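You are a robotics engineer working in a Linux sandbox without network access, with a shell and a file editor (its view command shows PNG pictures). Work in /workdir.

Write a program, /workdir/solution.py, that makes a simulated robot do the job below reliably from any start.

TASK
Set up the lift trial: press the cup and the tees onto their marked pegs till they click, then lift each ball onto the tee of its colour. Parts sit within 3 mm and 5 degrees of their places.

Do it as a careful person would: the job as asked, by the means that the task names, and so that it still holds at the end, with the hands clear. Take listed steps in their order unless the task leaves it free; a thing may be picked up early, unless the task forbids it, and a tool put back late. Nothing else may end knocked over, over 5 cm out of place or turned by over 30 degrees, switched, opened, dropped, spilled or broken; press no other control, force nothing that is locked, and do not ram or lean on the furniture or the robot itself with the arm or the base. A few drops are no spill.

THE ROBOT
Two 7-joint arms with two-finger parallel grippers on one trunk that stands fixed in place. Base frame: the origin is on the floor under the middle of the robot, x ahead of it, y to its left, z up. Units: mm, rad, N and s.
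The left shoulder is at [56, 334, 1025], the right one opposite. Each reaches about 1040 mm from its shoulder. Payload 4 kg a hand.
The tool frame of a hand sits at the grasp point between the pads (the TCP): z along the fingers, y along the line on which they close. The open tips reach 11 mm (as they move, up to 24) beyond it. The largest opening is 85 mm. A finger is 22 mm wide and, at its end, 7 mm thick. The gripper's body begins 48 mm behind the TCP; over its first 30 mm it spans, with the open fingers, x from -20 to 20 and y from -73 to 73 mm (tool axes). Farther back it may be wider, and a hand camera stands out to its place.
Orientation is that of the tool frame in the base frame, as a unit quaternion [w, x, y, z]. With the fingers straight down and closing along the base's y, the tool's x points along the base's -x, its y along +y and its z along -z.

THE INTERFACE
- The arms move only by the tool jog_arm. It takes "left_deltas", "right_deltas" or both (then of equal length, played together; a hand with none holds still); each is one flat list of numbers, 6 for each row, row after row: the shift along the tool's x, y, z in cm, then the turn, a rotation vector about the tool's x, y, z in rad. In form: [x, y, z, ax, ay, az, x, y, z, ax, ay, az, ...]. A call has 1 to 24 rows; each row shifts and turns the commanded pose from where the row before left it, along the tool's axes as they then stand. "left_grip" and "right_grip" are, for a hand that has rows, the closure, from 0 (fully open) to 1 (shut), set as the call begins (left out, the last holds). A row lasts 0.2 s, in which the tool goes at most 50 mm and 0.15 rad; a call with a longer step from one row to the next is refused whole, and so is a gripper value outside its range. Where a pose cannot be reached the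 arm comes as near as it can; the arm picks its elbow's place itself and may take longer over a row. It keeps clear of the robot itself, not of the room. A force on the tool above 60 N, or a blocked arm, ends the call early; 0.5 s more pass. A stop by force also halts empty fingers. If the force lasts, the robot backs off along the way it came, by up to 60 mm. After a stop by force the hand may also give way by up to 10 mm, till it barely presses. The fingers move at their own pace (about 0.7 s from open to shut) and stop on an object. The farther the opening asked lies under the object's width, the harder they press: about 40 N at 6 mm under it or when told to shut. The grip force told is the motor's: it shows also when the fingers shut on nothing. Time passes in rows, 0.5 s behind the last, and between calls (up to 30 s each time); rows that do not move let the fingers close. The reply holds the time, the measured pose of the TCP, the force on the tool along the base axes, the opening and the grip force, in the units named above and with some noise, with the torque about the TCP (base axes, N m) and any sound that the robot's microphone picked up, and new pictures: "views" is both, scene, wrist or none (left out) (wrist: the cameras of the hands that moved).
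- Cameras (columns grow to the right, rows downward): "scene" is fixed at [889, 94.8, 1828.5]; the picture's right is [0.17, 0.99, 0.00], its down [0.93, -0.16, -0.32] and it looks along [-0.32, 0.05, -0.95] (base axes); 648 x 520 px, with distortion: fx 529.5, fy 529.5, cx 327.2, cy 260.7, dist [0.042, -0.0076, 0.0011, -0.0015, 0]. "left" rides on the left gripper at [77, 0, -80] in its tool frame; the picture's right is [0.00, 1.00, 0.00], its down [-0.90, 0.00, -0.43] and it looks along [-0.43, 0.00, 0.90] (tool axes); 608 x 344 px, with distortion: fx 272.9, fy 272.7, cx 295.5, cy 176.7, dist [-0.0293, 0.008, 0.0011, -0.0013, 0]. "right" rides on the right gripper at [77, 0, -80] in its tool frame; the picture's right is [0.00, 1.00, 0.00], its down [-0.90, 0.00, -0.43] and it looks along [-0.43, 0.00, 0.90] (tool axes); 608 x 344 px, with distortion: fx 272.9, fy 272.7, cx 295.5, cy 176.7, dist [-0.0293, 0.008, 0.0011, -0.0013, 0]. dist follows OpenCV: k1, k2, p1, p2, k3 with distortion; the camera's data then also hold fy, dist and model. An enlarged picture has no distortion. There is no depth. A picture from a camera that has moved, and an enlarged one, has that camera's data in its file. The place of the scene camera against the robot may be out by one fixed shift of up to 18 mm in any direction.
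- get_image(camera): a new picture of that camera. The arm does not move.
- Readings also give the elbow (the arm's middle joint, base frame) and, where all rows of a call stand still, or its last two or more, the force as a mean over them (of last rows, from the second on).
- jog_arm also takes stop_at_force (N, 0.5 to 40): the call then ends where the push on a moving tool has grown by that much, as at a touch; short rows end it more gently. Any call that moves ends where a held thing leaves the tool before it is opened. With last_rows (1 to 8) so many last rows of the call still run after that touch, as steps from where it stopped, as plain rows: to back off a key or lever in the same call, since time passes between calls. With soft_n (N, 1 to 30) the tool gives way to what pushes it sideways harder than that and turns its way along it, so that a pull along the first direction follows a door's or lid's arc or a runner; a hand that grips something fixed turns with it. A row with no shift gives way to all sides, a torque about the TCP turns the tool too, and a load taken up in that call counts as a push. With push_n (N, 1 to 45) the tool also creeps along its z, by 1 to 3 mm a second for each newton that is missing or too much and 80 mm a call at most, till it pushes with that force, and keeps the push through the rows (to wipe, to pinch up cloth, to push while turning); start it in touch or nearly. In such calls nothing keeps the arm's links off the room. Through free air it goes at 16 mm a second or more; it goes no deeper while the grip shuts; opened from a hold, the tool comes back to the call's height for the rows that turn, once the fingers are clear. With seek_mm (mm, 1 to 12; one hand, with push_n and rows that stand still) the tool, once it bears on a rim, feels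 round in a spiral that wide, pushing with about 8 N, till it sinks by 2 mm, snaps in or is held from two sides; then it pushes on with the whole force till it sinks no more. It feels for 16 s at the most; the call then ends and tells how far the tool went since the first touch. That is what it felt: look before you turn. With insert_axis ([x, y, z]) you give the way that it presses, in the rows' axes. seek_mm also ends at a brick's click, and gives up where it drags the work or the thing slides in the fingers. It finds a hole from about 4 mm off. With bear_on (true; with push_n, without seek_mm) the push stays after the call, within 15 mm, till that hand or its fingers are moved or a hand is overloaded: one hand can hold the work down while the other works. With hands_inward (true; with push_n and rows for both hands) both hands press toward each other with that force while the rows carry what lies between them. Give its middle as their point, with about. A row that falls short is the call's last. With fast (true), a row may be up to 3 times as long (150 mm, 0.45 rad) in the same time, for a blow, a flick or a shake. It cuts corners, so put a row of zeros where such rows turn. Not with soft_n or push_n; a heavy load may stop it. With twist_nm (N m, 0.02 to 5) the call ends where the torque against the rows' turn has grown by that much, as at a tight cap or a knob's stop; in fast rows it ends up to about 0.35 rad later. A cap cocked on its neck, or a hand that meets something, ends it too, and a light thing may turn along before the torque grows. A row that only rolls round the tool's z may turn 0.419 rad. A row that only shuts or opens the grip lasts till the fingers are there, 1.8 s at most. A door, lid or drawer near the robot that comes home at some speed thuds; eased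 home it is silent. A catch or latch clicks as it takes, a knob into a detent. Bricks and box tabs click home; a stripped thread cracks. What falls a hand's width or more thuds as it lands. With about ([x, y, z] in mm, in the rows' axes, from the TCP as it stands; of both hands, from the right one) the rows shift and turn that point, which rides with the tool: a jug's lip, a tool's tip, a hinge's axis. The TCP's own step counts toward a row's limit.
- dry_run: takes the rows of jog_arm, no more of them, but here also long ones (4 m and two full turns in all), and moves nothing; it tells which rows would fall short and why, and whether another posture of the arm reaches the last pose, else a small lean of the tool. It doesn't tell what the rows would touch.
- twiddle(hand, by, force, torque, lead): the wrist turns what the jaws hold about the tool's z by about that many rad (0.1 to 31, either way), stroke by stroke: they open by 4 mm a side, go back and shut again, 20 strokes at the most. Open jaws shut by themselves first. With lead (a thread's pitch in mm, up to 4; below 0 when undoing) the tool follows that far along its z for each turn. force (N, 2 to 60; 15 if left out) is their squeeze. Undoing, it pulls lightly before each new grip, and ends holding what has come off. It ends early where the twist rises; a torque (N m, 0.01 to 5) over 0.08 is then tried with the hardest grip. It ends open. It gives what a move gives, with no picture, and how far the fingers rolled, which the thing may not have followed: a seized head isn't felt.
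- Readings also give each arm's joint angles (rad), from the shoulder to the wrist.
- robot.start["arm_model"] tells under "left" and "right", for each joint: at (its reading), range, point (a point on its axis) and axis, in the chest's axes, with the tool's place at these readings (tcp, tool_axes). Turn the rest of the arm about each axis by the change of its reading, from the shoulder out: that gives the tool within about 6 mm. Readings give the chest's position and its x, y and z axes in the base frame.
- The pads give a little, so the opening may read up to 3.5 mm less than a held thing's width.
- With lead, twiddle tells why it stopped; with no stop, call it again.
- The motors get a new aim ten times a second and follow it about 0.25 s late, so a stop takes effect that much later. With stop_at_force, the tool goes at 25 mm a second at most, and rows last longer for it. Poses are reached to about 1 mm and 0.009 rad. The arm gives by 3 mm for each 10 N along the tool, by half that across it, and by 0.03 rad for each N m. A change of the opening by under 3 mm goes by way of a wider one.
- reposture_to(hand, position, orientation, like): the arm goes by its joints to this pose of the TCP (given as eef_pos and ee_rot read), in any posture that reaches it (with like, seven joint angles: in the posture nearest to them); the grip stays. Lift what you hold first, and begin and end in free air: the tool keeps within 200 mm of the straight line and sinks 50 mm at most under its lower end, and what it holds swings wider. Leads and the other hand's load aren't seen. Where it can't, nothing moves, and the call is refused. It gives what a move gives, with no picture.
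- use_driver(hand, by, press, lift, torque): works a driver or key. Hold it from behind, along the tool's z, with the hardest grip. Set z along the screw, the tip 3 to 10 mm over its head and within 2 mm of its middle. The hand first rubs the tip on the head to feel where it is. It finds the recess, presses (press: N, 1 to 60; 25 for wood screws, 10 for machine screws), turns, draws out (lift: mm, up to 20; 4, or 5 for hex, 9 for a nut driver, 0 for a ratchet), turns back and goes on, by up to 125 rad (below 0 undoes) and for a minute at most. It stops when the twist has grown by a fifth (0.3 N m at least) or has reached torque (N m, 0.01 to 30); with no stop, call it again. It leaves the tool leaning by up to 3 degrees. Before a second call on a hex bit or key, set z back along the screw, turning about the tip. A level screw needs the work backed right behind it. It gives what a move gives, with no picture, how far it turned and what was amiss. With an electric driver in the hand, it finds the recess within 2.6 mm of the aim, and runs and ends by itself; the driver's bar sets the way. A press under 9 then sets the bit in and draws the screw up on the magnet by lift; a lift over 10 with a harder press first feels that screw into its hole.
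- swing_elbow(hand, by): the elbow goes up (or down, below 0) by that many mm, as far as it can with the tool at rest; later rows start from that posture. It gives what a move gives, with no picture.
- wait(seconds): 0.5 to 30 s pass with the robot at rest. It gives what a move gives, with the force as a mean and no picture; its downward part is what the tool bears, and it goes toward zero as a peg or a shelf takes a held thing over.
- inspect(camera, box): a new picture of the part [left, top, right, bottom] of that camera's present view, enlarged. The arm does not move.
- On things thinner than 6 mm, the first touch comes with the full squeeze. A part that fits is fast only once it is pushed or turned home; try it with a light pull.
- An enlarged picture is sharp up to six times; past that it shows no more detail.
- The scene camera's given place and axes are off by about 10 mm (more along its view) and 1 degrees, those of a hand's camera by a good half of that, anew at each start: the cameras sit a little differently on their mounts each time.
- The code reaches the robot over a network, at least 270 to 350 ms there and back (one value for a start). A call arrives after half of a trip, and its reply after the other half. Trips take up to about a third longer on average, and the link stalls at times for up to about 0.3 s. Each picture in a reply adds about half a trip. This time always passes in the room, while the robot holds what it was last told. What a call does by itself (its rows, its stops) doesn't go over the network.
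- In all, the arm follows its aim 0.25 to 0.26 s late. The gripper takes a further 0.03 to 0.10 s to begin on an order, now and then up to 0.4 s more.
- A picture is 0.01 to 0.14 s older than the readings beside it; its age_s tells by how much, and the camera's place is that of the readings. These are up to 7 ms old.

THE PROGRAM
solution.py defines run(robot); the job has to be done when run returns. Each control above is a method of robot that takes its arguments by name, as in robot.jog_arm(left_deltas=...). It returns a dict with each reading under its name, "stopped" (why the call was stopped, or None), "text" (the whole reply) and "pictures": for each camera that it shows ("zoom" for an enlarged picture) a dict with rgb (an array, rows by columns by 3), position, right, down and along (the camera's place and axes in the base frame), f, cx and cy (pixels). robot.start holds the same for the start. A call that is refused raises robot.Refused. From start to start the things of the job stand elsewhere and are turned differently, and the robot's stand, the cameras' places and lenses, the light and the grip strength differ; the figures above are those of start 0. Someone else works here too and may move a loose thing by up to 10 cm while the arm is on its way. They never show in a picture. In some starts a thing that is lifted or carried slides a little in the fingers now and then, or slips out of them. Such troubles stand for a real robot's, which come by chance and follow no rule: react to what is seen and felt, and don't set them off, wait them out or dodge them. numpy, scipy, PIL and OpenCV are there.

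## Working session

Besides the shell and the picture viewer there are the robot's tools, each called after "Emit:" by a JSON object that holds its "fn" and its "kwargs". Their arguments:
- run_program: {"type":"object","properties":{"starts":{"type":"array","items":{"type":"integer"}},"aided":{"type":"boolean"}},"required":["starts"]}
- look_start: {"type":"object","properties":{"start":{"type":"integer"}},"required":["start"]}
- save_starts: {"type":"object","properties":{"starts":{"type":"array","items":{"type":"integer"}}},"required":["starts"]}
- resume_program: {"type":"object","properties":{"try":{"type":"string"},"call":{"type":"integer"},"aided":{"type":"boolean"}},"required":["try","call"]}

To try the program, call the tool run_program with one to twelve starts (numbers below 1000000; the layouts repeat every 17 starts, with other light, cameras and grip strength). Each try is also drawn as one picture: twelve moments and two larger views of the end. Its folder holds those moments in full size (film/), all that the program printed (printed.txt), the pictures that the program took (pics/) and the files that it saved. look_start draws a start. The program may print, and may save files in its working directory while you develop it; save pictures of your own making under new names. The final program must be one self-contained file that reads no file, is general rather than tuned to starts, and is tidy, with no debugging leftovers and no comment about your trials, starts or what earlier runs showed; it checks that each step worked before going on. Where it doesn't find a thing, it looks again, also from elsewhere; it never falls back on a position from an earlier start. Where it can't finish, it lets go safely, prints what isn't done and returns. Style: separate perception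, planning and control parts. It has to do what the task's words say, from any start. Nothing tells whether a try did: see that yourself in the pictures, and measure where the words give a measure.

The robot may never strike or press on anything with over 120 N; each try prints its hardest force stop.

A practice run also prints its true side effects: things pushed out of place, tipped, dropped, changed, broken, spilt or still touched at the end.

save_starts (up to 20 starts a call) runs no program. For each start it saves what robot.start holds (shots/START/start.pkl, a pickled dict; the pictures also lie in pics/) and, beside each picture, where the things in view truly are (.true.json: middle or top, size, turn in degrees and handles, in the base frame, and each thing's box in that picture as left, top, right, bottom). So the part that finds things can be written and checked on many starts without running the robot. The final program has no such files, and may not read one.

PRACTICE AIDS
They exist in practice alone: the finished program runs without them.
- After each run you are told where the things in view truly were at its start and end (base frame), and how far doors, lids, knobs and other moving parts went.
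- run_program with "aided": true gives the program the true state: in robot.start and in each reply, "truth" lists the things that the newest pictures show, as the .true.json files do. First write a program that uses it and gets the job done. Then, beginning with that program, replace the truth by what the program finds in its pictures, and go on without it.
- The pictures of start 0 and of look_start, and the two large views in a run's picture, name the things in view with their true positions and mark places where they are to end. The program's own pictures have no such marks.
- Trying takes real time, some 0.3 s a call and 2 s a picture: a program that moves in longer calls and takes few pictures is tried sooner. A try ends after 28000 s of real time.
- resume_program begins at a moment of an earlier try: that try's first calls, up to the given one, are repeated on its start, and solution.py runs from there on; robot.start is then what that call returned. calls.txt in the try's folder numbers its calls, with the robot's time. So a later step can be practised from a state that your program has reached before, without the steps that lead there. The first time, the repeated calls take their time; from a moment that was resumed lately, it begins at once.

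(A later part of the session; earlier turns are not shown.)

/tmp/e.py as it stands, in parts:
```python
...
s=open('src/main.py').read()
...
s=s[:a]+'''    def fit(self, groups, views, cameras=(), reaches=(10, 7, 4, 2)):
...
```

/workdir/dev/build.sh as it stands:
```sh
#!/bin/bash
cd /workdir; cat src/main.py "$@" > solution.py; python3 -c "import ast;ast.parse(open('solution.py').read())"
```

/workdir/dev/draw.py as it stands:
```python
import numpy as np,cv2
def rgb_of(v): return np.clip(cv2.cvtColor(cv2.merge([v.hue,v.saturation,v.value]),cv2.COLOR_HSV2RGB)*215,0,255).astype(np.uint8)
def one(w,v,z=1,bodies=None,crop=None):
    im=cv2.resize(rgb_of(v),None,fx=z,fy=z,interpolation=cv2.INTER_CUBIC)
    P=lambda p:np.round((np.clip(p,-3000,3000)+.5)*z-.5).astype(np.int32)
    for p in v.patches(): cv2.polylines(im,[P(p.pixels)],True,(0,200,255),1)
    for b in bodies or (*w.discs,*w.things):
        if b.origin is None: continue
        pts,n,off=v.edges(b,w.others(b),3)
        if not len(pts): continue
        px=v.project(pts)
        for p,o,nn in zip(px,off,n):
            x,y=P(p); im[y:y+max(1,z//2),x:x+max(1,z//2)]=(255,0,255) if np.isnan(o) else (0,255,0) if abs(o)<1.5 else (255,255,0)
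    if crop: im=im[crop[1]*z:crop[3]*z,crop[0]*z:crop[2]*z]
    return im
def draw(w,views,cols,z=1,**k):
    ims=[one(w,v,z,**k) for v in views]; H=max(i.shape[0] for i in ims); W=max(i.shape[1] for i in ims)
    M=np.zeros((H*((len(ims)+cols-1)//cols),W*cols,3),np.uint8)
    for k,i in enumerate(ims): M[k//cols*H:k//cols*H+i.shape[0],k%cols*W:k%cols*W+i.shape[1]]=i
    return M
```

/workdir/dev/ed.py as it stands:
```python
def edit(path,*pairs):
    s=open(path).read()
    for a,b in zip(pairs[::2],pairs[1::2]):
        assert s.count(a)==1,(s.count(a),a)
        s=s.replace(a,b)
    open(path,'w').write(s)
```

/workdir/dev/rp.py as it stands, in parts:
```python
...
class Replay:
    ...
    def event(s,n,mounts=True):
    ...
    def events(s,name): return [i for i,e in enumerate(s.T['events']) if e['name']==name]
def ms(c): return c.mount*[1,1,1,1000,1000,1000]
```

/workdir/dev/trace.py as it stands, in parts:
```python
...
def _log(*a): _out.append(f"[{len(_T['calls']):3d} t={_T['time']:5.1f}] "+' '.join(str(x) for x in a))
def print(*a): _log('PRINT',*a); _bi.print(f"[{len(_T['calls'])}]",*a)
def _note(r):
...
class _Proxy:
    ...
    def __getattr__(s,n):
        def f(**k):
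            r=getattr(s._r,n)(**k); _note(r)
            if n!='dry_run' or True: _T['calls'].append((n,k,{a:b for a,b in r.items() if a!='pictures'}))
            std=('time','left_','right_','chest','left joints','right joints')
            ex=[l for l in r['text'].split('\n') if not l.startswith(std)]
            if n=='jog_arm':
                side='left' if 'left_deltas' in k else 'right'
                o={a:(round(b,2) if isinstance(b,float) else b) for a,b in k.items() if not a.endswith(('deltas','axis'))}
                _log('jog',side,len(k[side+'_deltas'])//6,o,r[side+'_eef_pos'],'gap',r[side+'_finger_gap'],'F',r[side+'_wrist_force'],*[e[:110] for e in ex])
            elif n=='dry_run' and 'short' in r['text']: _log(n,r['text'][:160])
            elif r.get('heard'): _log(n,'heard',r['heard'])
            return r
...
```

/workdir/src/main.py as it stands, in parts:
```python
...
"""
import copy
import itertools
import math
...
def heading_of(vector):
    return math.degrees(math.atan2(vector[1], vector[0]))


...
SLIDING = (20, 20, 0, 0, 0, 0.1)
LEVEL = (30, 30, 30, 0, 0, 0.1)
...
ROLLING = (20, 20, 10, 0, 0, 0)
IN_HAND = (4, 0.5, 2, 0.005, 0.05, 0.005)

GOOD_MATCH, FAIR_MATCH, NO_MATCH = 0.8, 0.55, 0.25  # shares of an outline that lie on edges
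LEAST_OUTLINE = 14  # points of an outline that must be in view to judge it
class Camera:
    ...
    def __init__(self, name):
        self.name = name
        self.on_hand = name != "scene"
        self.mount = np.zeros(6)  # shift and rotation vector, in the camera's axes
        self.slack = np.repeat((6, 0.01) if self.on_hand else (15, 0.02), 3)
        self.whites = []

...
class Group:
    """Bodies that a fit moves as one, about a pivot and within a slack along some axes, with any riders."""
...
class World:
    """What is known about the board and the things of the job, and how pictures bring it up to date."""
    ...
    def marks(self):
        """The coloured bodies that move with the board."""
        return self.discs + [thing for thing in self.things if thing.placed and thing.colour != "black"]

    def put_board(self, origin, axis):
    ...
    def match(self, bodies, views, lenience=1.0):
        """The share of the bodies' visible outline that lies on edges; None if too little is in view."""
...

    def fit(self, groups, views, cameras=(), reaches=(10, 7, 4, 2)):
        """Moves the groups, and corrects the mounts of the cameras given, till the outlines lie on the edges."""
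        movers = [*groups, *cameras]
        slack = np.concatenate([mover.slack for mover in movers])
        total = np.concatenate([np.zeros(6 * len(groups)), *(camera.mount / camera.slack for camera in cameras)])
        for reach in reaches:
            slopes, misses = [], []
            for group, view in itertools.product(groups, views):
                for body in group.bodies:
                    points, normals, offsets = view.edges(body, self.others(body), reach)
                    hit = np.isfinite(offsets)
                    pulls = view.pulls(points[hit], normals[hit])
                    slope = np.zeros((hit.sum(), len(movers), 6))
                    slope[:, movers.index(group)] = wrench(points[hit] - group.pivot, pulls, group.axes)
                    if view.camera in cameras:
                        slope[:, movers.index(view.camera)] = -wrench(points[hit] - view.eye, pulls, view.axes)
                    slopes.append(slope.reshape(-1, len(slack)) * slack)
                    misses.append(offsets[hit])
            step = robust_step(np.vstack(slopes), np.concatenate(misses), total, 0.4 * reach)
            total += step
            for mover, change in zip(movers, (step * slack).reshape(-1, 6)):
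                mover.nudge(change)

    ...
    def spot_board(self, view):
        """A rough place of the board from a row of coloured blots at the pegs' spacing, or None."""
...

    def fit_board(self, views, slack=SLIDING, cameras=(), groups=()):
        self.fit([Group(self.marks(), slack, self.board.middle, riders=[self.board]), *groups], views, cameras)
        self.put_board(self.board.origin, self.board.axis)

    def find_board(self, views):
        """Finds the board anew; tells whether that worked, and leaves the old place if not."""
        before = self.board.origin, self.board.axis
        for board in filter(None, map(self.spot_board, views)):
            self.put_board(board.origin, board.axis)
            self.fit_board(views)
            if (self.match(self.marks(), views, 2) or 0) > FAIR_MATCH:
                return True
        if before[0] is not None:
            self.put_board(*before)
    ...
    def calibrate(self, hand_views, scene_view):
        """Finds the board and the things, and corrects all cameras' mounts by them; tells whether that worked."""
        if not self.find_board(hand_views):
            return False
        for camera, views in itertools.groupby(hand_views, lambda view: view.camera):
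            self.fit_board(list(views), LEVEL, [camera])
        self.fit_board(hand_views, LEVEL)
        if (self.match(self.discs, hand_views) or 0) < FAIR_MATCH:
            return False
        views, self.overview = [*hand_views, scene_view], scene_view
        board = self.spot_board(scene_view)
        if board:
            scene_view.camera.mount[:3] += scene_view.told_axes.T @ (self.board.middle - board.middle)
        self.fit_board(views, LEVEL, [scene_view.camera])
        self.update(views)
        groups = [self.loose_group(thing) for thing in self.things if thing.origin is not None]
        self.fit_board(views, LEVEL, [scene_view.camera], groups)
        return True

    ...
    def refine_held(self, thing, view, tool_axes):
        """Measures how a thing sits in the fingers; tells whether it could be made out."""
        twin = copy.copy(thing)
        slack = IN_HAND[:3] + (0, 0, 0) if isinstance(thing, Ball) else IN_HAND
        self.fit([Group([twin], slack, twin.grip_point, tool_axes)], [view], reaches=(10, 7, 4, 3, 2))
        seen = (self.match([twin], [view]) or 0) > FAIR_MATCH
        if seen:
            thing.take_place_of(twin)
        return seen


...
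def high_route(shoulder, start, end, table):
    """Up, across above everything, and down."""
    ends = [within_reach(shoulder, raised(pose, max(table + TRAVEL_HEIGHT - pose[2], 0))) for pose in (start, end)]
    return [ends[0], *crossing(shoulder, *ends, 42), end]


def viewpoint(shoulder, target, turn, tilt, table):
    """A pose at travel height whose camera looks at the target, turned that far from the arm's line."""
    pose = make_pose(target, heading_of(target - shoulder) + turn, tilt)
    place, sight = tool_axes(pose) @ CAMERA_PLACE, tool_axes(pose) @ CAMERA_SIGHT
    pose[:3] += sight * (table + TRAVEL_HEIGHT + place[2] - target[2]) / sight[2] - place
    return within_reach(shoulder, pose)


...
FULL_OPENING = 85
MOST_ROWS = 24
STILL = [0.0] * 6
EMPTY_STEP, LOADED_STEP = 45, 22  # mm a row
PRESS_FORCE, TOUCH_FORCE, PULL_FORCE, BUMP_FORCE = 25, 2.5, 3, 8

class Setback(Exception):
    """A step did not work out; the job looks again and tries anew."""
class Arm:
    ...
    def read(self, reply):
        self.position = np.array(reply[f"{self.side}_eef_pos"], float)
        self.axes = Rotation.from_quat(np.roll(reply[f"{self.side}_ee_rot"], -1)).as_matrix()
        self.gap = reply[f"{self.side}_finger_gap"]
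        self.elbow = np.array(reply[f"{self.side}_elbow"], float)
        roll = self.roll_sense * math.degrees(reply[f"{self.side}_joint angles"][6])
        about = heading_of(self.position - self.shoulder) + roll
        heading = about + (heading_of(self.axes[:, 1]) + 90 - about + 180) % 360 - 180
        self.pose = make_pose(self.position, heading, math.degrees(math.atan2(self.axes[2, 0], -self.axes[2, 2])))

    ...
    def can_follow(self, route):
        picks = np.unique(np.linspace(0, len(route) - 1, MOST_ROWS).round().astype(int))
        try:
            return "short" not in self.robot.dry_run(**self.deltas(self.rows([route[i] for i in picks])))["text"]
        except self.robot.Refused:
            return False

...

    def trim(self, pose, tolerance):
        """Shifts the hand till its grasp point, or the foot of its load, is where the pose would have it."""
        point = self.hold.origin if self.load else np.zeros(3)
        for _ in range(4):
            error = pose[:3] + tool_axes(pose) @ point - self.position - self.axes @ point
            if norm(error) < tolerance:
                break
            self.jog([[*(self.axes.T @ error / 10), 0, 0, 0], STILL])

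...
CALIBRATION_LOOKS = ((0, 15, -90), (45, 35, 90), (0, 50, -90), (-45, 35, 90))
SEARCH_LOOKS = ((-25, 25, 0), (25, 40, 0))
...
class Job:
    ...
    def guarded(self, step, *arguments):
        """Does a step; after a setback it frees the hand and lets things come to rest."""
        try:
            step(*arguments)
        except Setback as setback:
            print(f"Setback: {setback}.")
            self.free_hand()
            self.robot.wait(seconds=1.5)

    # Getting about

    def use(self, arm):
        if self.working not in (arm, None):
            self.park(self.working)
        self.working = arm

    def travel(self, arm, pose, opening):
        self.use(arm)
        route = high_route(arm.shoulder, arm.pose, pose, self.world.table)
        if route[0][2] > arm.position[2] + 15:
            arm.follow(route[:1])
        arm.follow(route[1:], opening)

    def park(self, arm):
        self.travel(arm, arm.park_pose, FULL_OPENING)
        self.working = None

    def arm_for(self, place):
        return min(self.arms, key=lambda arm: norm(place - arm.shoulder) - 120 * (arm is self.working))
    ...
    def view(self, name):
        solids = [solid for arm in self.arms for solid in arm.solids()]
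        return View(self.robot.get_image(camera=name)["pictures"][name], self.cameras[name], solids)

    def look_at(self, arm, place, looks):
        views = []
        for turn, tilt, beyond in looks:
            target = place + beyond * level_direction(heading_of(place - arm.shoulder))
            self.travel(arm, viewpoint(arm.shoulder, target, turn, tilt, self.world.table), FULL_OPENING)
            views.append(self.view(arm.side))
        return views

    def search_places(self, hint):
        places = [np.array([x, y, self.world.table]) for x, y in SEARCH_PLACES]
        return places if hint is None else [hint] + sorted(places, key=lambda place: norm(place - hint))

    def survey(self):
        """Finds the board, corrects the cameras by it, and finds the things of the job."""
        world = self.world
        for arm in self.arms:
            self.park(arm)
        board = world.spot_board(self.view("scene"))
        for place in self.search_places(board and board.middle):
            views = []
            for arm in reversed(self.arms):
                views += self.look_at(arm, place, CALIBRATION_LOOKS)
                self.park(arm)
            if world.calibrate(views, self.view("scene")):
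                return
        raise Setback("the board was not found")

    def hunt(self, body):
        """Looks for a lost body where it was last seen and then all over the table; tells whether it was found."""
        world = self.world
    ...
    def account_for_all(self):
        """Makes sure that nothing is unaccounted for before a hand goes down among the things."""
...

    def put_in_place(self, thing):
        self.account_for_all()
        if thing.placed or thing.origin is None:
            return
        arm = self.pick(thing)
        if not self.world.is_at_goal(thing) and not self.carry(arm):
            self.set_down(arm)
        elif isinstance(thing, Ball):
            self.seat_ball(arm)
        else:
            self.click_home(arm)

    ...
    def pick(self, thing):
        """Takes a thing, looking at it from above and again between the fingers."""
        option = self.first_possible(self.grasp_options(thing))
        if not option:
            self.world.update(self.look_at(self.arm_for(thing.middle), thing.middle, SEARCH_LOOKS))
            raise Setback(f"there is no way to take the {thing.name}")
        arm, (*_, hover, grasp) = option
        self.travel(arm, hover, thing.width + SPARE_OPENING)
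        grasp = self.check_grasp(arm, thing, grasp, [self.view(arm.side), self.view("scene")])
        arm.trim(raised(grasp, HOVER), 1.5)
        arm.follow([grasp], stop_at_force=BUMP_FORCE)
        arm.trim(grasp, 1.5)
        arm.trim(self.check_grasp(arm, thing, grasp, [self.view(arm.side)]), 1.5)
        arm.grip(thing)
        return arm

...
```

```bash
cd /workdir && cat > /tmp/ed2.py <<'EOF'
from ed import edit
edit('/workdir/src/main.py',
'''    def fit_board(self, views, slack=SLIDING, cameras=(), groups=()):
        self.fit([Group(self.marks(), slack, self.board.middle, riders=[self.board]), *groups], views, cameras)
        self.put_board(self.board.origin, self.board.axis)

    def find_board(self, views):
        """Finds the board anew; tells whether that worked, and leaves the old place if not."""
        before = self.board.origin, self.board.axis
        for board in filter(None, map(self.spot_board, views)):
            self.put_board(board.origin, board.axis)
            self.fit_board(views)
            if (self.match(self.marks(), views, 2) or 0) > FAIR_MATCH:
                return True
''','''    def fit_board(self, views, slack=SLIDING, cameras=(), groups=(), reaches=NEAR_REACHES):
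        board = Group(self.marks(), slack, self.board.middle, riders=[self.board])
        self.fit([board, *groups], views, cameras, reaches)
        self.put_board(self.board.origin, self.board.axis)

    def find_board(self, views, slack=SLIDING, cameras=()):
        """Finds the board anew; tells whether that worked, and leaves the old place if not."""
        before = self.board.origin, self.board.axis
        for board in filter(None, map(self.spot_board, views)):
            self.put_board(board.origin, board.axis)
            self.fit_board(views, slack, cameras, reaches=FAR_REACHES)
            if (self.match(self.marks(), views) or 0) > FAIR_MATCH:
                return True
            for camera in cameras:
                camera.mount = np.zeros(6)
''',
'''        if not self.find_board(hand_views):
            return False
        for camera, views in itertools.groupby(hand_views, lambda view: view.camera):
            self.fit_board(list(views), LEVEL, [camera])
        self.fit_board(hand_views, LEVEL)
        if (self.match(self.discs, hand_views) or 0) < FAIR_MATCH:
''','''        for camera, views in itertools.groupby(hand_views, lambda view: view.camera):
            if not self.find_board(list(views), LEVEL, [camera]):
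                return False
        self.fit_board(hand_views, LEVEL)
        if (self.match(self.discs, hand_views) or 0) < GOOD_MATCH:
''',
'def fit(self, groups, views, cameras=(), reaches=(10, 7, 4, 2)):','def fit(self, groups, views, cameras=(), reaches=NEAR_REACHES):',
'''[view], reaches=(10, 7, 4, 3, 2))''','''[view])''',
'''GOOD_MATCH, FAIR_MATCH''','''# How far from an outline a fit seeks edges, round after round.
NEAR_REACHES = (10, 7, 4, 3, 2)
FAR_REACHES = (24, 18, 14, *NEAR_REACHES)

GOOD_MATCH, FAIR_MATCH''',
'''        self.fit_board(views, LEVEL, [scene_view.camera])
''','''        self.fit_board(views, LEVEL, [scene_view.camera], reaches=FAR_REACHES)
''',
'''        roll = self.roll_sense * math.degrees(reply[f"{self.side}_joint angles"][6])
        about = heading_of(self.position - self.shoulder) + roll
''','''        joints = reply[f"{self.side}_joint angles"]
        self.wound_up = abs(joints[4]) > math.pi / 2
        about = heading_of(self.position - self.shoulder) + 25 * self.roll_sense * np.sign(joints[6])
''',
'''    def trim(self, pose, tolerance):''','''    def unwind(self):
        """Takes the easy posture, which leaves the joints room both ways, with the hand where it is."""
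        orientation = np.roll(Rotation.from_matrix(self.axes).as_quat(), 1)
        with contextlib.suppress(self.robot.Refused):
            self.read(self.robot.reposture_to(hand=self.side, position=self.position.tolist(),
                                              orientation=orientation.tolist(), like=EASY_POSTURE))

    def trim(self, pose, tolerance):''',
'import copy\n','import contextlib\nimport copy\n',
'''STILL = [0.0] * 6
''','''STILL = [0.0] * 6
EASY_POSTURE = [0.0, 0.0, 0.0, 2.0, 0.0, 0.6, 0.0]
''',
'''        self.travel(arm, arm.park_pose, FULL_OPENING)
        self.working = None
''','''        self.travel(arm, arm.park_pose, FULL_OPENING)
        arm.unwind()
        self.working = None
''',
'''        """Does a step; after a setback it frees the hand and lets things come to rest."""
        try:
            step(*arguments)
''','''        """Does a step; after a setback it frees the hand, lets things come to rest and gives None."""
        try:
            return step(*arguments)
''',
'''            self.robot.wait(seconds=1.5)
''','''            self.robot.wait(seconds=1.5)
            return None
''',
'''            self.travel(arm, viewpoint(arm.shoulder, target, turn, tilt, self.world.table), FULL_OPENING)
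''','''            pose = viewpoint(arm.shoulder, target, turn, tilt, self.world.table)
            if arm.can_follow(high_route(arm.shoulder, arm.pose, pose, self.world.table)):
                self.travel(arm, pose, FULL_OPENING)
''',
'''        views = []
        for turn, tilt, beyond in looks:
''','''        self.use(arm)
        views = []
        for turn, tilt, beyond in looks:
''',
'''        """Finds the board, corrects the cameras by it, and finds the things of the job."""
        world = self.world
        for arm in self.arms:
            self.park(arm)
        board = world.spot_board(self.view("scene"))
        for place in self.search_places(board and board.middle):
            views = []
            for arm in reversed(self.arms):
                views += self.look_at(arm, place, CALIBRATION_LOOKS)
                self.park(arm)
            if world.calibrate(views, self.view("scene")):
                return
        raise Setback("the board was not found")
''','''        """Finds the board, corrects the cameras by it, and finds the things of the job."""
        for arm in self.arms:
            self.guarded(self.park, arm)
        for place in self.search_places(None):
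            board = self.world.spot_board(self.view("scene"))
            if self.guarded(self.calibrate_at, board.middle if board else place):
                return
        raise Setback("the board was not found")

    def calibrate_at(self, place):
        views = []
        for arm in reversed(self.arms):
            views += self.look_at(arm, place, CALIBRATION_LOOKS)
            self.park(arm)
        return self.world.calibrate(views, self.view("scene"))
''',
'''    def put_in_place(self, thing):
        self.account_for_all()
''','''    def put_in_place(self, thing):
        if self.working and self.working.wound_up:
            self.park(self.working)
        self.account_for_all()
''',
'''thing.middle, SEARCH_LOOKS))
''','''thing.middle, SEARCH_LOOKS))
            self.park(self.working)
''',
)
edit('/workdir/dev/trace.py',
"            elif n=='dry_run' and","            elif n=='reposture_to': _log(n,k['hand'],r[k['hand']+'_eef_pos'],r[k['hand']+'_joint angles'],*[e[:200] for e in ex])\n            elif n=='dry_run' and",
"'F',r[side+'_wrist_force'],","'F',r[side+'_wrist_force'],'q',np.round(np.array(r[side+'_joint angles'])[[2,4,5,6]],1).tolist() if len(k[side+'_deltas'])>30 else '',",
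"            r=getattr(s._r,n)(**k); _note(r)\n","            try: r=getattr(s._r,n)(**k)\n            except s.Refused as e: _log('REFUSED',n,str(e)[:300]); raise\n            _note(r)\n")
EOF
dev/py /tmp/ed2.py && cat > /tmp/e6.py <<'EOF'
from rp import *
World.update=lambda *a,**k:None
for run in sys.argv[1:]:
    R=Replay(run)
    w,a,k=R.event(R.events('calibrate')[0],mounts=False)
    t=time.time(); ok=w.calibrate(*a)
    print(run,ok,'%.0fs'%(time.time()-t),*[ms(c) for c in R.cams.values()],w.board.middle-R.e['truth']['board']['centre'],'%.2f %.2f'%(w.match(w.discs,a[0]),w.match(w.discs,[a[1]])))
EOF
dev/py /tmp/e6.py 012_start{3,4,5,7,8,9,10,11}
```

```text
012_start3 True 5s [ 2.89 -3.9   1.41  1.47 -3.4   2.48] [ 5.16  7.99 -8.75  8.04  0.72  3.43] [ -7.8    5.46 -18.11 -16.7  -16.6    0.45] [ 2.44 -0.05  0.44] 0.95 1.00
012_start4 True 6s [ -4.08  -0.68 -14.52  -4.93  -9.46  -7.38] [-9.86 -4.06 -2.31  6.78 11.17  2.18] [ 5.4  -7.83  8.11 16.85 19.53  7.46] [4.13 0.17 1.16] 0.97 1.00
012_start5 True 7s [-2.88 -3.24 -3.85  8.31 -0.03  7.02] [-0.76 -1.82 -0.52  2.47  4.61 -0.62] [  6.09  -1.46 -13.81  -1.59   7.52   2.77] [ 3.52 -0.52  0.01] 0.97 1.00
012_start7 True 7s [-0.28  7.27  9.15 -6.74 13.27 -5.22] [-1.59 -4.25 17.84  3.65  1.24  8.56] [-2.84  2.21  0.45 -5.55 -6.6  -0.06] [4.01 0.38 0.83] 0.96 1.00
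012_start8 True 6s [-0.54 -0.45  5.71 -5.2  -4.57  2.93] [-0.97  0.69  2.82  3.43 -3.4  -6.22] [ 3.77 -2.17 -2.32  4.8  11.07 16.19] [ 4.   -0.45  0.36] 0.95 1.00
012_start9 True 6s [-2.94 -4.74 -6.07  0.25 -6.3  -2.79] [-4.09 -0.3   2.51 -8.67 -3.36 -8.13] [  0.08   8.77   7.04 -13.89   0.79   2.82] [ 3.74 -0.84  0.07] 0.94 0.99
012_start10 True 6s [  2.88   0.26   1.87  -7.71   8.05 -11.22] [ -4.32   0.5  -11.01  -4.08   5.13   1.68] [  7.54  -0.38  -3.33   3.12  12.6  -13.89] [ 4.07 -0.24  0.02] 0.95 1.00
012_start11 True 6s [ 4.1   3.34 13.8  13.13  4.99 -7.89] [  2.52   4.81 -19.73 -10.7    6.31   3.99] [ 1.33  2.99 -7.75 -9.06  5.01  6.78] [ 3.36 -0.34  0.16] 0.93 1.00
```

```bash
cd /workdir && cat > /tmp/ed3.py <<'EOF'
from ed import edit
edit('/workdir/src/main.py',
'''        for place in self.search_places(None):
            board = self.world.spot_board(self.view("scene"))
            if self.guarded(self.calibrate_at, board.middle if board else place):
                return
        raise Setback("the board was not found")
''','''        board = self.world.spot_board(self.view("scene"))
        if not any(self.guarded(self.calibrate_at, place) for place in self.search_places(board and board.middle)):
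            raise Setback("the board was not found")
''',
'''np.repeat((6, 0.01) if self.on_hand else (15, 0.02), 3)''','''np.array(MOUNT_SLACK) * (1 if self.on_hand else 2)''',
'''IN_HAND = (4, 0.5, 2, 0.005, 0.05, 0.005)
''','''IN_HAND = (4, 0.5, 2, 0.005, 0.05, 0.005)
MOUNT_SLACK = (6, 6, 12, 0.01, 0.01, 0.01)
''')
EOF
dev/py /tmp/ed3.py && dev/build.sh dev/trace.py
```

```text
(no output)
```

Emit:
{"fn": "run_program", "kwargs": {"starts": [4,7,11,12,13,14], "aided": true}}

```text
start 4: the program ran to its end; ended at 480 s after 266 calls; force stops 0; side effects: none; picture: runs/013_start4/film.png
truly, at the start (base frame, mm): trial board middle [728.0, 1.0, 741.0], turned -91.0 degrees; practice ball middle [751.0, 363.0, 764.0], turned -162.0 degrees; practice ball middle [706.0, 316.0, 764.0], turned -162.0 degrees; practice ball middle [733.0, 420.0, 764.0], turned -162.0 degrees; practice ball middle [687.0, 373.0, 764.0], turned -162.0 degrees; practice ball middle [770.0, 306.0, 764.0], turned -162.0 degrees; red tee middle [645.0, -19.0, 748.0], turned -87.0 degrees; yellow tee middle [636.0, 70.0, 760.0], turned -90.0 degrees; green tee middle [581.0, 1.0, 773.0], turned -114.0 degrees; blue tee middle [626.0, -136.0, 785.0], turned -78.0 degrees; purple tee middle [691.0, -309.0, 798.0], turned -78.0 degrees; catch cup middle [601.0, -210.0, 763.0], turned -78.0 degrees; ball rest middle [724.0, 354.0, 738.0], turned -72.0 degrees; usb stick middle [886.0, 275.0, 734.0], turned -110.0 degrees; table tennis ball middle [885.0, 420.0, 754.0], turned 179.0 degrees; table tennis ball middle [870.0, 485.0, 754.0], turned -15.0 degrees
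truly, at the end (base frame, mm): trial board middle [728.0, 1.0, 741.0], turned -91.0 degrees; practice ball middle [735.0, 151.0, 793.0], turned -160.0 degrees; practice ball middle [734.0, 93.0, 818.0], turned -161.0 degrees; practice ball middle [733.0, 35.0, 843.0], turned 136.0 degrees; practice ball middle [731.0, -23.0, 868.0], turned 145.0 degrees; practice ball middle [730.0, -81.0, 893.0], turned 157.0 degrees; red tee middle [735.0, 151.0, 759.0], turned -170.0 degrees; yellow tee middle [734.0, 93.0, 771.0], turned -92.0 degrees; green tee middle [733.0, 35.0, 784.0], turned -118.0 degrees; blue tee middle [731.0, -23.0, 796.0], turned -72.0 degrees; purple tee middle [730.0, -81.0, 809.0], turned -59.0 degrees; catch cup middle [728.0, -149.0, 774.0], turned -73.0 degrees; ball rest middle [723.0, 352.0, 738.0], turned -72.0 degrees
truly, parts that move: space bar slides from 0 (shut) to 1 (open) mm: -0 at the start, -0 to -0 on the way, -0 at the end
[38] Setback: the cup has moved.
[266] The lift trial is set up.

start 7: the program ran to its end; ended at 497 s after 273 calls; force stops 0; side effects: none; picture: runs/013_start7/film.png
truly, at the start (base frame, mm): trial board middle [736.0, -13.0, 741.0], turned -94.0 degrees; practice ball middle [689.0, 309.0, 764.0], turned -176.0 degrees; practice ball middle [633.0, 274.0, 764.0], turned -176.0 degrees; practice ball middle [684.0, 368.0, 764.0], turned -176.0 degrees; practice ball middle [629.0, 334.0, 764.0], turned -176.0 degrees; practice ball middle [694.0, 249.0, 764.0], turned -176.0 degrees; red tee middle [645.0, -46.0, 748.0], turned -89.0 degrees; yellow tee middle [594.0, 25.0, 760.0], turned -96.0 degrees; green tee middle [627.0, -97.0, 773.0], turned -89.0 degrees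; blue tee middle [672.0, -235.0, 785.0], turned -82.0 degrees; purple tee middle [659.0, -322.0, 798.0], turned -84.0 degrees; catch cup middle [598.0, -188.0, 763.0], turned -118.0 degrees; ball rest middle [660.0, 306.0, 738.0], turned -86.0 degrees
truly, at the end (base frame, mm): trial board middle [736.0, -13.0, 741.0], turned -94.0 degrees; practice ball middle [751.0, 137.0, 793.0], turned 71.0 degrees; practice ball middle [747.0, 79.0, 818.0], turned -160.0 degrees; practice ball middle [742.0, 21.0, 843.0], turned 117.0 degrees; practice ball middle [738.0, -37.0, 868.0], turned 135.0 degrees; practice ball middle [734.0, -95.0, 893.0], turned 148.0 degrees; red tee middle [751.0, 137.0, 759.0], turned 10.0 degrees; yellow tee middle [747.0, 79.0, 771.0], turned -99.0 degrees; green tee middle [742.0, 21.0, 784.0], turned -84.0 degrees; blue tee middle [738.0, -37.0, 796.0], turned -47.0 degrees; purple tee middle [734.0, -95.0, 809.0], turned -65.0 degrees; catch cup middle [730.0, -162.0, 774.0], turned -178.0 degrees; ball rest middle [660.0, 307.0, 738.0], turned -86.0 degrees
truly, parts that move: space bar slides from 0 (shut) to 1 (open) mm: -0 at the start, -0 to -0 on the way, -0 at the end
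[273] The lift trial is set up.

start 11: the program ran to its end; ended at 470 s after 269 calls; force stops 0; side effects: none; picture: runs/013_start11/film.png
truly, at the start (base frame, mm): trial board middle [731.0, -1.0, 741.0], turned -91.0 degrees; practice ball middle [697.0, 326.0, 764.0], turned 145.0 degrees; practice ball middle [632.0, 334.0, 764.0], turned 145.0 degrees; practice ball middle [731.0, 375.0, 764.0], turned 145.0 degrees; practice ball middle [666.0, 383.0, 764.0], turned 145.0 degrees; practice ball middle [663.0, 276.0, 764.0], turned 145.0 degrees; red tee middle [628.0, 65.0, 748.0], turned -116.0 degrees; yellow tee middle [643.0, 146.0, 760.0], turned -67.0 degrees; green tee middle [653.0, -87.0, 773.0], turned -96.0 degrees; blue tee middle [753.0, -277.0, 785.0], turned -88.0 degrees; purple tee middle [685.0, -344.0, 798.0], turned -94.0 degrees; catch cup middle [621.0, -234.0, 763.0], turned -89.0 degrees
truly, at the end (base frame, mm): trial board middle [731.0, -1.0, 741.0], turned -91.0 degrees; practice ball middle [738.0, 149.0, 793.0], turned 81.0 degrees; practice ball middle [737.0, 91.0, 818.0], turned 6.0 degrees; practice ball middle [736.0, 33.0, 843.0], turned 91.0 degrees; practice ball middle [734.0, -25.0, 868.0], turned 91.0 degrees; practice ball middle [733.0, -83.0, 893.0], turned 109.0 degrees; red tee middle [738.0, 149.0, 759.0], turned -87.0 degrees; yellow tee middle [737.0, 91.0, 771.0], turned -74.0 degrees; green tee middle [736.0, 33.0, 784.0], turned -90.0 degrees; blue tee middle [734.0, -25.0, 796.0], turned -68.0 degrees; purple tee middle [733.0, -83.0, 809.0], turned -72.0 degrees; catch cup middle [731.0, -151.0, 774.0], turned -84.0 degrees; ball rest middle [674.0, 343.0,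 738.0], turned -125.0 degrees
truly, parts that move: space bar slides from 0 (shut) to 1 (open) mm: -0 at the start, -0 to -0 on the way, -0 at the end; laptop power button slides from 0 (shut) to 1 (open) mm: -0 at the start, -0 to -0 on the way, -0 at the end
[57] Setback: the red tee is not seen where it was.
[269] The lift trial is set up.

start 12: the program ran to its end; ended at 474 s after 268 calls; force stops 0; side effects: none; picture: runs/013_start12/film.png
truly, at the start (base frame, mm): trial board middle [733.0, 14.0, 741.0], turned -88.0 degrees; practice ball middle [688.0, 307.0, 764.0], turned 172.0 degrees; practice ball middle [627.0, 285.0, 764.0], turned 172.0 degrees; practice ball middle [697.0, 366.0, 764.0], turned 172.0 degrees; practice ball middle [635.0, 345.0, 764.0], turned 172.0 degrees; practice ball middle [680.0, 248.0, 764.0], turned 172.0 degrees; red tee middle [642.0, 41.0, 748.0], turned -89.0 degrees; yellow tee middle [625.0, 123.0, 760.0], turned -101.0 degrees; green tee middle [635.0, -111.0, 773.0], turned -111.0 degrees; blue tee middle [754.0, -259.0, 785.0], turned -102.0 degrees; purple tee middle [660.0, -341.0, 798.0], turned -72.0 degrees; catch cup middle [618.0, -227.0, 763.0], turned -68.0 degrees; ball rest middle [660.0, 311.0, 738.0], turned -98.0 degrees
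truly, at the end (base frame, mm): trial board middle [734.0, 15.0, 741.0], turned -88.0 degrees; practice ball middle [731.0, 165.0, 793.0], turned 71.0 degrees; practice ball middle [734.0, 107.0, 818.0], turned -142.0 degrees; practice ball middle [736.0, 49.0, 843.0], turned 127.0 degrees; practice ball middle [738.0, -9.0, 868.0], turned 125.0 degrees; practice ball middle [741.0, -67.0, 893.0], turned 140.0 degrees; red tee middle [731.0, 165.0, 759.0], turned -86.0 degrees; yellow tee middle [734.0, 107.0, 771.0], turned -107.0 degrees; green tee middle [736.0, 49.0, 784.0], turned -102.0 degrees; blue tee middle [738.0, -9.0, 796.0], turned -83.0 degrees; purple tee middle [741.0, -67.0, 809.0], turned -49.0 degrees; catch cup middle [744.0, -135.0, 774.0], turned -62.0 degrees; ball rest middle [660.0, 312.0, 738.0], turned -98.0 degrees
truly, parts that move: space bar slides from 0 (shut) to 1 (open) mm: -0 at the start, -0 to -0 on the way, -0 at the end; laptop power button slides from 0 (shut) to 1 (open) mm: -0 at the start, -0 to -0 on the way, -0 at the end
[268] The lift trial is set up.

start 13: the program ran to its end; ended at 541 s after 304 calls; force stops 0; side effects: none; picture: runs/013_start13/film.png
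truly, at the start (base frame, mm): trial board middle [741.0, -2.0, 741.0], turned -88.0 degrees; practice ball middle [743.0, 305.0, 764.0], turned 177.0 degrees; practice ball middle [683.0, 278.0, 764.0], turned 177.0 degrees; practice ball middle [746.0, 364.0, 764.0], turned 177.0 degrees; practice ball middle [686.0, 338.0, 764.0], turned 177.0 degrees; practice ball middle [740.0, 245.0, 764.0], turned 177.0 degrees; red tee middle [631.0, -16.0, 748.0], turned -84.0 degrees; yellow tee middle [602.0, 60.0, 760.0], turned -103.0 degrees; green tee middle [637.0, -82.0, 773.0], turned -78.0 degrees; blue tee middle [739.0, -249.0, 785.0], turned -93.0 degrees; purple tee middle [652.0, -275.0, 798.0], turned -91.0 degrees; catch cup middle [630.0, -157.0, 763.0], turned -73.0 degrees; ball rest middle [714.0, 306.0, 738.0], turned -93.0 degrees
truly, at the end (base frame, mm): trial board middle [739.0, -2.0, 741.0], turned -88.0 degrees; practice ball middle [739.0, 148.0, 793.0], turned 74.0 degrees; practice ball middle [740.0, 90.0, 818.0], turned -147.0 degrees; practice ball middle [742.0, 32.0, 843.0], turned 131.0 degrees; practice ball middle [744.0, -26.0, 868.0], turned 143.0 degrees; practice ball middle [746.0, -84.0, 893.0], turned 144.0 degrees; red tee middle [739.0, 148.0, 759.0], turned -19.0 degrees; yellow tee middle [740.0, 90.0, 771.0], turned -108.0 degrees; green tee middle [742.0, 32.0, 784.0], turned -74.0 degrees; blue tee middle [744.0, -26.0, 796.0], turned -76.0 degrees; purple tee middle [746.0, -84.0, 809.0], turned -78.0 degrees; catch cup middle [748.0, -152.0, 774.0], turned -92.0 degrees; ball rest middle [713.0, 308.0, 738.0], turned -93.0 degrees
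truly, parts that move: space bar slides from 0 (shut) to 1 (open) mm: -0 at the start, -0 to -0 on the way, -0 at the end
[208] Setback: the yellow ball has moved.
[304] The lift trial is set up.

start 14: the program ran to its end; ended at 567 s after 320 calls; force stops 0; side effects: none; picture: runs/013_start14/film.png
truly, at the start (base frame, mm): trial board middle [741.0, -1.0, 741.0], turned -92.0 degrees; practice ball middle [734.0, 334.0, 764.0], turned -158.0 degrees; practice ball middle [691.0, 285.0, 764.0], turned -158.0 degrees; practice ball middle [712.0, 390.0, 764.0], turned -158.0 degrees; practice ball middle [669.0, 341.0, 764.0], turned -158.0 degrees; practice ball middle [756.0, 279.0, 764.0], turned -158.0 degrees; red tee middle [650.0, 35.0, 748.0], turned -89.0 degrees; yellow tee middle [581.0, 51.0, 760.0], turned -55.0 degrees; green tee middle [614.0, -56.0, 773.0], turned -124.0 degrees; blue tee middle [619.0, -143.0, 785.0], turned -78.0 degrees; purple tee middle [608.0, -313.0, 798.0], turned -106.0 degrees; catch cup middle [605.0, -233.0, 763.0], turned -91.0 degrees; ball rest middle [707.0, 324.0, 738.0], turned -68.0 degrees
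truly, at the end (base frame, mm): trial board middle [741.0, -1.0, 741.0], turned -92.0 degrees; practice ball middle [749.0, 149.0, 793.0], turned -163.0 degrees; practice ball middle [747.0, 91.0, 818.0], turned -154.0 degrees; practice ball middle [746.0, 33.0, 843.0], turned 124.0 degrees; practice ball middle [744.0, -25.0, 868.0], turned 152.0 degrees; practice ball middle [742.0, -83.0, 893.0], turned 164.0 degrees; red tee middle [749.0, 149.0, 759.0], turned -77.0 degrees; yellow tee middle [747.0, 91.0, 771.0], turned -46.0 degrees; green tee middle [746.0, 33.0, 784.0], turned -112.0 degrees; blue tee middle [744.0, -25.0, 796.0], turned -66.0 degrees; purple tee middle [742.0, -83.0, 809.0], turned -88.0 degrees; catch cup middle [740.0, -151.0, 774.0], turned -150.0 degrees; ball rest middle [707.0, 325.0, 738.0], turned -68.0 degrees
truly, parts that move: space bar slides from 0 (shut) to 1 (open) mm: -0 at the start, -0 to -0 on the way, -0 at the end
[296] Setback: the purple ball did not meet its tee.
[296] Setback: there is no free place for the purple ball.
[320] The lift trial is set up.
```

```bash
cd /workdir; grep -E "reposture|REFUSED|dry_run" runs/013_start{4,13,14}/trace.txt | cut -c1-220; echo; awk '/===== purple ball/{f=1} f' runs/013_start14/trace.txt | cut -c1-260; echo; grep -B14 -A14 "yellow ball has moved" runs/013_start13/trace.txt | cut -c1-260
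```

```text
runs/013_start4/trace.txt:[  2 t=  7.0] reposture_to right [501.0, -428.7, 1025.7] [-0.552, 0.072, -0.223, 2.004, -0.279, 0.586, 0.534]
runs/013_start4/trace.txt:[  4 t= 13.9] reposture_to left [499.8, 430.3, 1025.5] [-0.6, 0.072, -0.269, 2.007, -0.279, 0.581, 0.538]
runs/013_start4/trace.txt:[ 19 t= 46.5] reposture_to left [501.6, 430.3, 1026.7] [-0.487, 0.072, -0.157, 1.995, -0.271, 0.599, 0.518]
runs/013_start4/trace.txt:[ 33 t= 71.5] reposture_to right [499.7, -431.0, 1024.8] [-0.517, 0.07, -0.173, 2.009, -0.305, 0.585, 0.559]
runs/013_start4/trace.txt:[157 t=302.5] reposture_to right [498.4, -429.9, 1024.8] [-0.419, 0.063, -0.079, 2.016, -0.304, 0.585, 0.553]
runs/013_start4/trace.txt:[265 t=479.4] reposture_to left [499.3, 431.8, 1023.3] [-0.635, 0.079, -0.305, 2.005, -0.26, 0.581, 0.522]
runs/013_start13/trace.txt:[  2 t=  6.7] reposture_to right [500.9, -430.4, 1024.7] [-0.552, 0.075, -0.222, 2.004, -0.278, 0.585, 0.532]
runs/013_start13/trace.txt:[  4 t= 13.9] reposture_to left [500.4, 430.2, 1025.1] [-0.583, 0.075, -0.253, 2.0, -0.272, 0.588, 0.527]
runs/013_start13/trace.txt:[ 19 t= 45.3] reposture_to left [501.5, 429.7, 1023.7] [-0.464, 0.07, -0.134, 2.012, -0.283, 0.572, 0.529]
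runs/013_start13/trace.txt:[ 33 t= 69.8] reposture_to right [499.4, -428.8, 1026.2] [-0.372, 0.063, -0.031, 2.007, -0.304, 0.599, 0.548]
runs/013_start13/trace.txt:[163 t=300.2] reposture_to right [498.8, -430.2, 1026.4] [-0.356, 0.061, -0.016, 2.007, -0.293, 0.599, 0.543]
runs/013_start13/trace.txt:[181 t=342.9] reposture_to right [498.9, -427.2, 1023.1] [-0.44, 0.065, -0.112, 2.019, -0.293, 0.574, 0.536]
runs/013_start13/trace.txt:[303 t=540.3] reposture_to left [505.1, 430.1, 1026.5] [-0.466, 0.079, -0.145, 1.988, -0.26, 0.593, 0.504]
runs/013_start14/trace.txt:[  2 t=  6.7] reposture_to right [500.0, -430.8, 1025.4] [-0.518, 0.072, -0.183, 2.002, -0.281, 0.59, 0.541]
runs/013_start14/trace.txt:[  4 t= 14.1] reposture_to left [499.9, 429.9, 1025.8] [-0.532, 0.07, -0.201, 2.005, -0.279, 0.586, 0.529]
runs/013_start14/trace.txt:[ 19 t= 46.3] reposture_to left [500.5, 428.5, 1027.4] [-0.401, 0.063, -0.065, 2.005, -0.3, 0.595, 0.552]
runs/013_start14/trace.txt:[ 33 t= 71.7] reposture_to right [500.0, -430.8, 1024.3] [-0.363, 0.068, -0.021, 2.005, -0.297, 0.595, 0.55]
runs/013_start14/trace.txt:[165 t=313.9] reposture_to left [501.3, 430.7, 1024.4] [-0.438, 0.07, -0.105, 2.007, -0.283, 0.581, 0.527]
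runs/013_start14/trace.txt:[184 t=359.3] reposture_to right [498.6, -433.0, 1025.3] [-0.419, 0.063, -0.07, 2.011, -0.304, 0.588, 0.562]
runs/013_start14/trace.txt:[303 t=544.7] reposture_to left [503.0, 432.6, 1023.7] [-0.469, 0.079, -0.133, 2.002, -0.286, 0.583, 0.541]
runs/013_start14/trace.txt:[319 t=566.8] reposture_to right [502.5, -432.8, 1023.8] [-0.426, 0.077, -0.082, 1.998, -0.298, 0.592, 0.555]

[275 t=495.8] ===== purple ball
[277 t=499.3] jog left 1 {} [737.9, -18.1, 958.8] gap 53.7 F [0.1, 0.3, 0.0] q 
[278 t=502.9] jog left 13 {'left_grip': 0.38} [753.2, 280.7, 824.2] gap 53.7 F [0.2, -0.1, -1.6] q [-0.0, 0.1, 0.3, -0.1]
[280 t=502.9] ev86 update None 0.2s  | board 0.94 | 0.95 0.91 0.86 0.91 0.92 None 0.96 None None None 0.95
[280 t=502.9] ev87 refine True 0.0s purple ball:[0.1, -0.1, -2.1] match 1.00 moved [-0.3, 0.7, -1.3]
[281 t=505.6] jog left 2 {} [752.7, 279.3, 818.5] gap 53.0 F [-0.4, 1.1, 0.6] q 
[282 t=506.8] jog left 2 {} [752.6, 279.4, 818.5] gap 53.0 F [-0.4, -0.4, 0.7] q 
[283 t=509.6] jog left 2 {'stop_at_force': 8} [751.9, 277.1, 768.4] gap 53.0 F [0.0, -1.2, -0.1] q 
[284 t=510.8] jog left 2 {} [752.2, 280.5, 770.0] gap 53.0 F [0.0, -0.2, 0.1] q 
[285 t=510.8] ev88 update None 0.1s  | board 0.97 | None None None None 0.95 None 0.90 None None None None
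[285 t=510.8] ev89 refine True 0.1s purple ball:[-0.1, -0.2, -1.1] match 0.99 moved [-0.2, -0.1, 1.0]
[286 t=513.2] jog left 1 {'left_grip': 1.0} [752.2, 280.5, 769.8] gap 39.7 F [-1.5, 0.2, 0.2] q 
[288 t=518.8] jog left 21 {} [696.6, -41.8, 926.0] gap 39.7 F [-0.5, -0.5, 0.4] q [-0.3, 0.2, 0.6, 0.1]
[290 t=518.8] ev90 refine_held True 0.1s purple ball:[-0.2, -0.2, -0.7] match 0.94 moved [0.3, 0.3, -4.6] axis [-0.002, -0.006, 1.0]
[290 t=518.8] ev91 update None 0.2s  | board 0.89 | 0.90 0.91 0.94 0.97 0.94 0.98 None None None None 0.97
[290 t=518.8] ev92 fit_board None 0.3s moved [-0.1, -0.2, 0.0]
[291 t=522.2] jog left 3 {} [740.8, -80.4, 926.4] gap 39.7 F [-0.2, -1.0, 0.4] q 
[292 t=524.0] jog left 2 {'stop_at_force': 8} [743.2, -81.9, 900.0] gap 39.7 F [-1.0, -0.7, 0.3] q 
[293 t=525.3] jog left 2 {} [740.2, -83.1, 901.4] gap 39.7 F [0.3, 0.2, 0.1] q 
[294 t=526.5] jog left 2 {} [740.7, -81.4, 900.1] gap 39.7 F [0.0, 0.1, -0.5] q 
[295 t=527.7] jog left 2 {} [741.0, -82.1, 901.1] gap 39.7 F [0.3, 0.2, -0.2] q 
[296 t=530.2] jog left 8 {'stop_at_force': 2.5} [741.2, -82.4, 891.6] gap 39.2 F [0.2, -0.3, -0.1] q [-0.3, 0.2, 0.7, 0.1]
[296 t=530.2] PRINT Setback: the purple ball did not meet its tee.
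[296 t=530.2] PRINT Setback: there is no free place for the purple ball.
[297 t=533.7] jog left 20 {'stop_at_force': 2.5} [741.7, -82.7, 891.2] gap 39.2 F [0.3, -0.5, 0.6] q [-0.3, 0.2, 0.7, 0.1] stopped in row 4 (left hand): the force on the tool changed by as much as was asked; the commanded pose now li
[298 t=535.0] jog left 1 {'left_grip': 0.38} [741.8, -82.7, 890.9] gap 52.9 F [0.7, -0.1, -0.5] q 
[299 t=536.2] jog left 2 {} [738.6, -82.3, 940.5] gap 52.9 F [-0.4, -0.6, 0.4] q 
[300 t=538.5] ===== purple ball
[301 t=539.8] jog left 1 {} [738.6, -83.1, 957.8] gap 52.9 F [0.1, -0.4, 0.5] q 
[302 t=543.6] jog left 15 {'left_grip': 0.0} [503.4, 432.1, 1024.1] gap 85.4 F [0.3, 0.0, -0.1] q [-0.1, -0.3, 0.6, 0.5]
[303 t=544.7] reposture_to left [503.0, 432.6, 1023.7] [-0.469, 0.079, -0.133, 2.002, -0.286, 0.583, 0.541]
[304 t=544.7] ev93 update None 0.4s  | board 0.73 | 0.87 0.90 0.82 0.91 ? None None None None None 0.02
[306 t=549.2] jog right 11 {'right_grip': 0.0} [705.1, -76.8, 958.3] gap 84.9 F [-0.6, -0.5, -0.2] q [0.2, 0.1, 0.9, -0.6]
[309 t=552.6] jog right 8 {'right_grip': 0.0} [708.7, -125.9, 958.0] gap 84.9 F [-0.4, -0.1, 0.7] q [-0.7, 0.0, 0.4, 0.6]
[311 t=552.6] ev94 update None 1.1s purple ball:[0.2, -0.1, 0.2] | board 0.81 | 0.76 0.82 0.86 0.89 0.90 0.92 None None None None None
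[313 t=556.8] jog right 3 {'right_grip': 0.0} [679.0, -66.5, 959.0] gap 84.9 F [-0.3, 0.1, 0.6] q 
[316 t=559.8] jog right 6 {'right_grip': 0.0} [587.9, -44.3, 958.8] gap 84.9 F [-0.2, 0.7, -0.5] q [0.2, -0.6, -0.4, 0.3]
[318 t=563.5] jog right 11 {'right_grip': 0.0} [502.4, -432.5, 1024.1] gap 84.9 F [0.9, 0.3, 0.3] q [0.7, -0.4, 0.6, 0.7]
[319 t=566.8] reposture_to right [502.5, -432.8, 1023.8] [-0.426, 0.077, -0.082, 1.998, -0.298, 0.592, 0.555]
[320 t=566.8] ev95 update None 0.5s  | board 0.77 | 0.77 0.83 0.84 0.85 0.85 0.69 None None 0.83 0.86 0.92
[320 t=566.8] PRINT The lift trial is set up.
[320 t=566.8] cpu 109.924063357

[195 t=365.4] jog left 2 {'stop_at_force': 8} [736.5, 152.4, 804.8] gap 39.6 F [0.1, 0.2, 0.0] q 
[196 t=366.6] jog left 2 {} [734.5, 151.8, 806.8] gap 39.6 F [-0.3, 0.1, -0.3] q 
[197 t=367.8] jog left 2 {} [734.4, 151.7, 805.0] gap 39.6 F [0.3, 0.2, 0.5] q 
[198 t=369.0] jog left 2 {} [734.8, 151.1, 804.9] gap 39.6 F [0.4, 0.3, 0.5] q 
[199 t=370.2] jog left 2 {} [735.2, 150.9, 806.0] gap 39.6 F [-0.5, -0.2, 0.3] q 
[200 t=372.6] jog left 8 {'stop_at_force': 2.5} [735.4, 151.5, 800.0] gap 39.6 F [-0.6, -0.5, 0.5] q [-0.7, 0.5, 0.5, 0.4] stopped in row 8 (left hand): the force on the tool changed by as much as was asked; the commanded pose now li
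[201 t=373.8] jog left 1 {'left_grip': 0.38} [735.4, 151.5, 799.9] gap 53.0 F [-0.3, -0.4, -0.1] q 
[202 t=375.2] jog left 2 {} [734.9, 152.8, 849.1] gap 53.0 F [-0.2, -0.2, 0.8] q 
[203 t=375.2] ev61 update None 0.2s  | board 0.94 | 0.93 None None None None None None 0.95 0.93 0.92 None
[203 t=375.2] ===== yellow ball
[205 t=379.8] jog left 3 {} [734.7, 152.8, 955.2] gap 53.0 F [0.2, -0.5, 0.4] q 
[206 t=384.2] jog left 14 {'left_grip': 0.38} [673.0, 266.8, 818.3] gap 53.0 F [0.1, -0.1, 0.6] q [0.2, 0.6, 0.3, -1.2]
[208 t=384.2] ev62 update None 0.5s yellow ball:[-0.3, 1.0, -0.9] | board 0.92 | 0.94 0.99 0.70 0.87 0.93 None 0.88 None None None None
[208 t=384.2] ev63 refine True 0.0s yellow ball:[-0.3, 1.0, -0.9] match 0.99 moved [-0.0, 0.0, 0.0]
[208 t=384.2] PRINT Setback: the yellow ball has moved.
[209 t=386.9] jog left 2 {} [672.2, 267.1, 868.8] gap 53.0 F [-0.5, 0.3, -0.2] q 
[210 t=389.2] ===== yellow ball
[212 t=393.3] jog left 2 {} [674.9, 265.5, 956.4] gap 53.0 F [-0.1, -0.6, -0.2] q 
[213 t=398.4] jog left 18 {'left_grip': 0.38} [682.0, 284.3, 819.4] gap 53.0 F [0.0, -0.4, -0.4] q [-1.0, 0.5, 0.9, 1.1]
[215 t=398.4] ev64 update None 0.2s  | board 0.92 | 0.89 0.87 0.99 0.97 0.94 None None None None None None
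[215 t=398.4] ev65 refine True 0.0s yellow ball:[0.1, 0.0, -1.0] match 1.00 moved [0.4, -0.9, -0.1]
[216 t=400.9] jog left 2 {} [682.0, 281.3, 820.9] gap 53.0 F [0.3, -0.2, -0.5] q 
[217 t=403.7] jog left 2 {'stop_at_force': 8} [681.2, 282.4, 771.5] gap 53.0 F [0.0, 0.0, -0.5] q 
[218 t=403.7] ev66 update None 0.1s  | board 0.98 | None 0.96 None None 0.88 None None None None None None
[218 t=403.7] ev67 refine True 0.1s yellow ball:[0.4, 0.1, -0.5] match 0.99 moved [0.3, 0.0, 0.5]
[219 t=405.7] jog left 1 {'left_grip': 1.0} [681.3, 282.7, 772.0] gap 39.3 F [0.4, -0.4, -0.3] q 
[221 t=409.4] jog left 12 {} [692.6, 131.7, 852.8] gap 39.3 F [-0.1, -0.9, 0.1] q [-0.5, 0.3, 0.4, 0.2]
[223 t=409.4] ev68 refine_held True 0.1s yellow ball:[0.5, 0.3, -0.9] match 0.98 moved [0.6, -1.2, -0.6] axis [0.003, 0.009, 1.0]
[223 t=409.4] ev69 update None 0.3s  | board 0.94 | 0.92 0.98 0.91 0.90 0.91 None None 0.95 0.95 0.95 0.97
```

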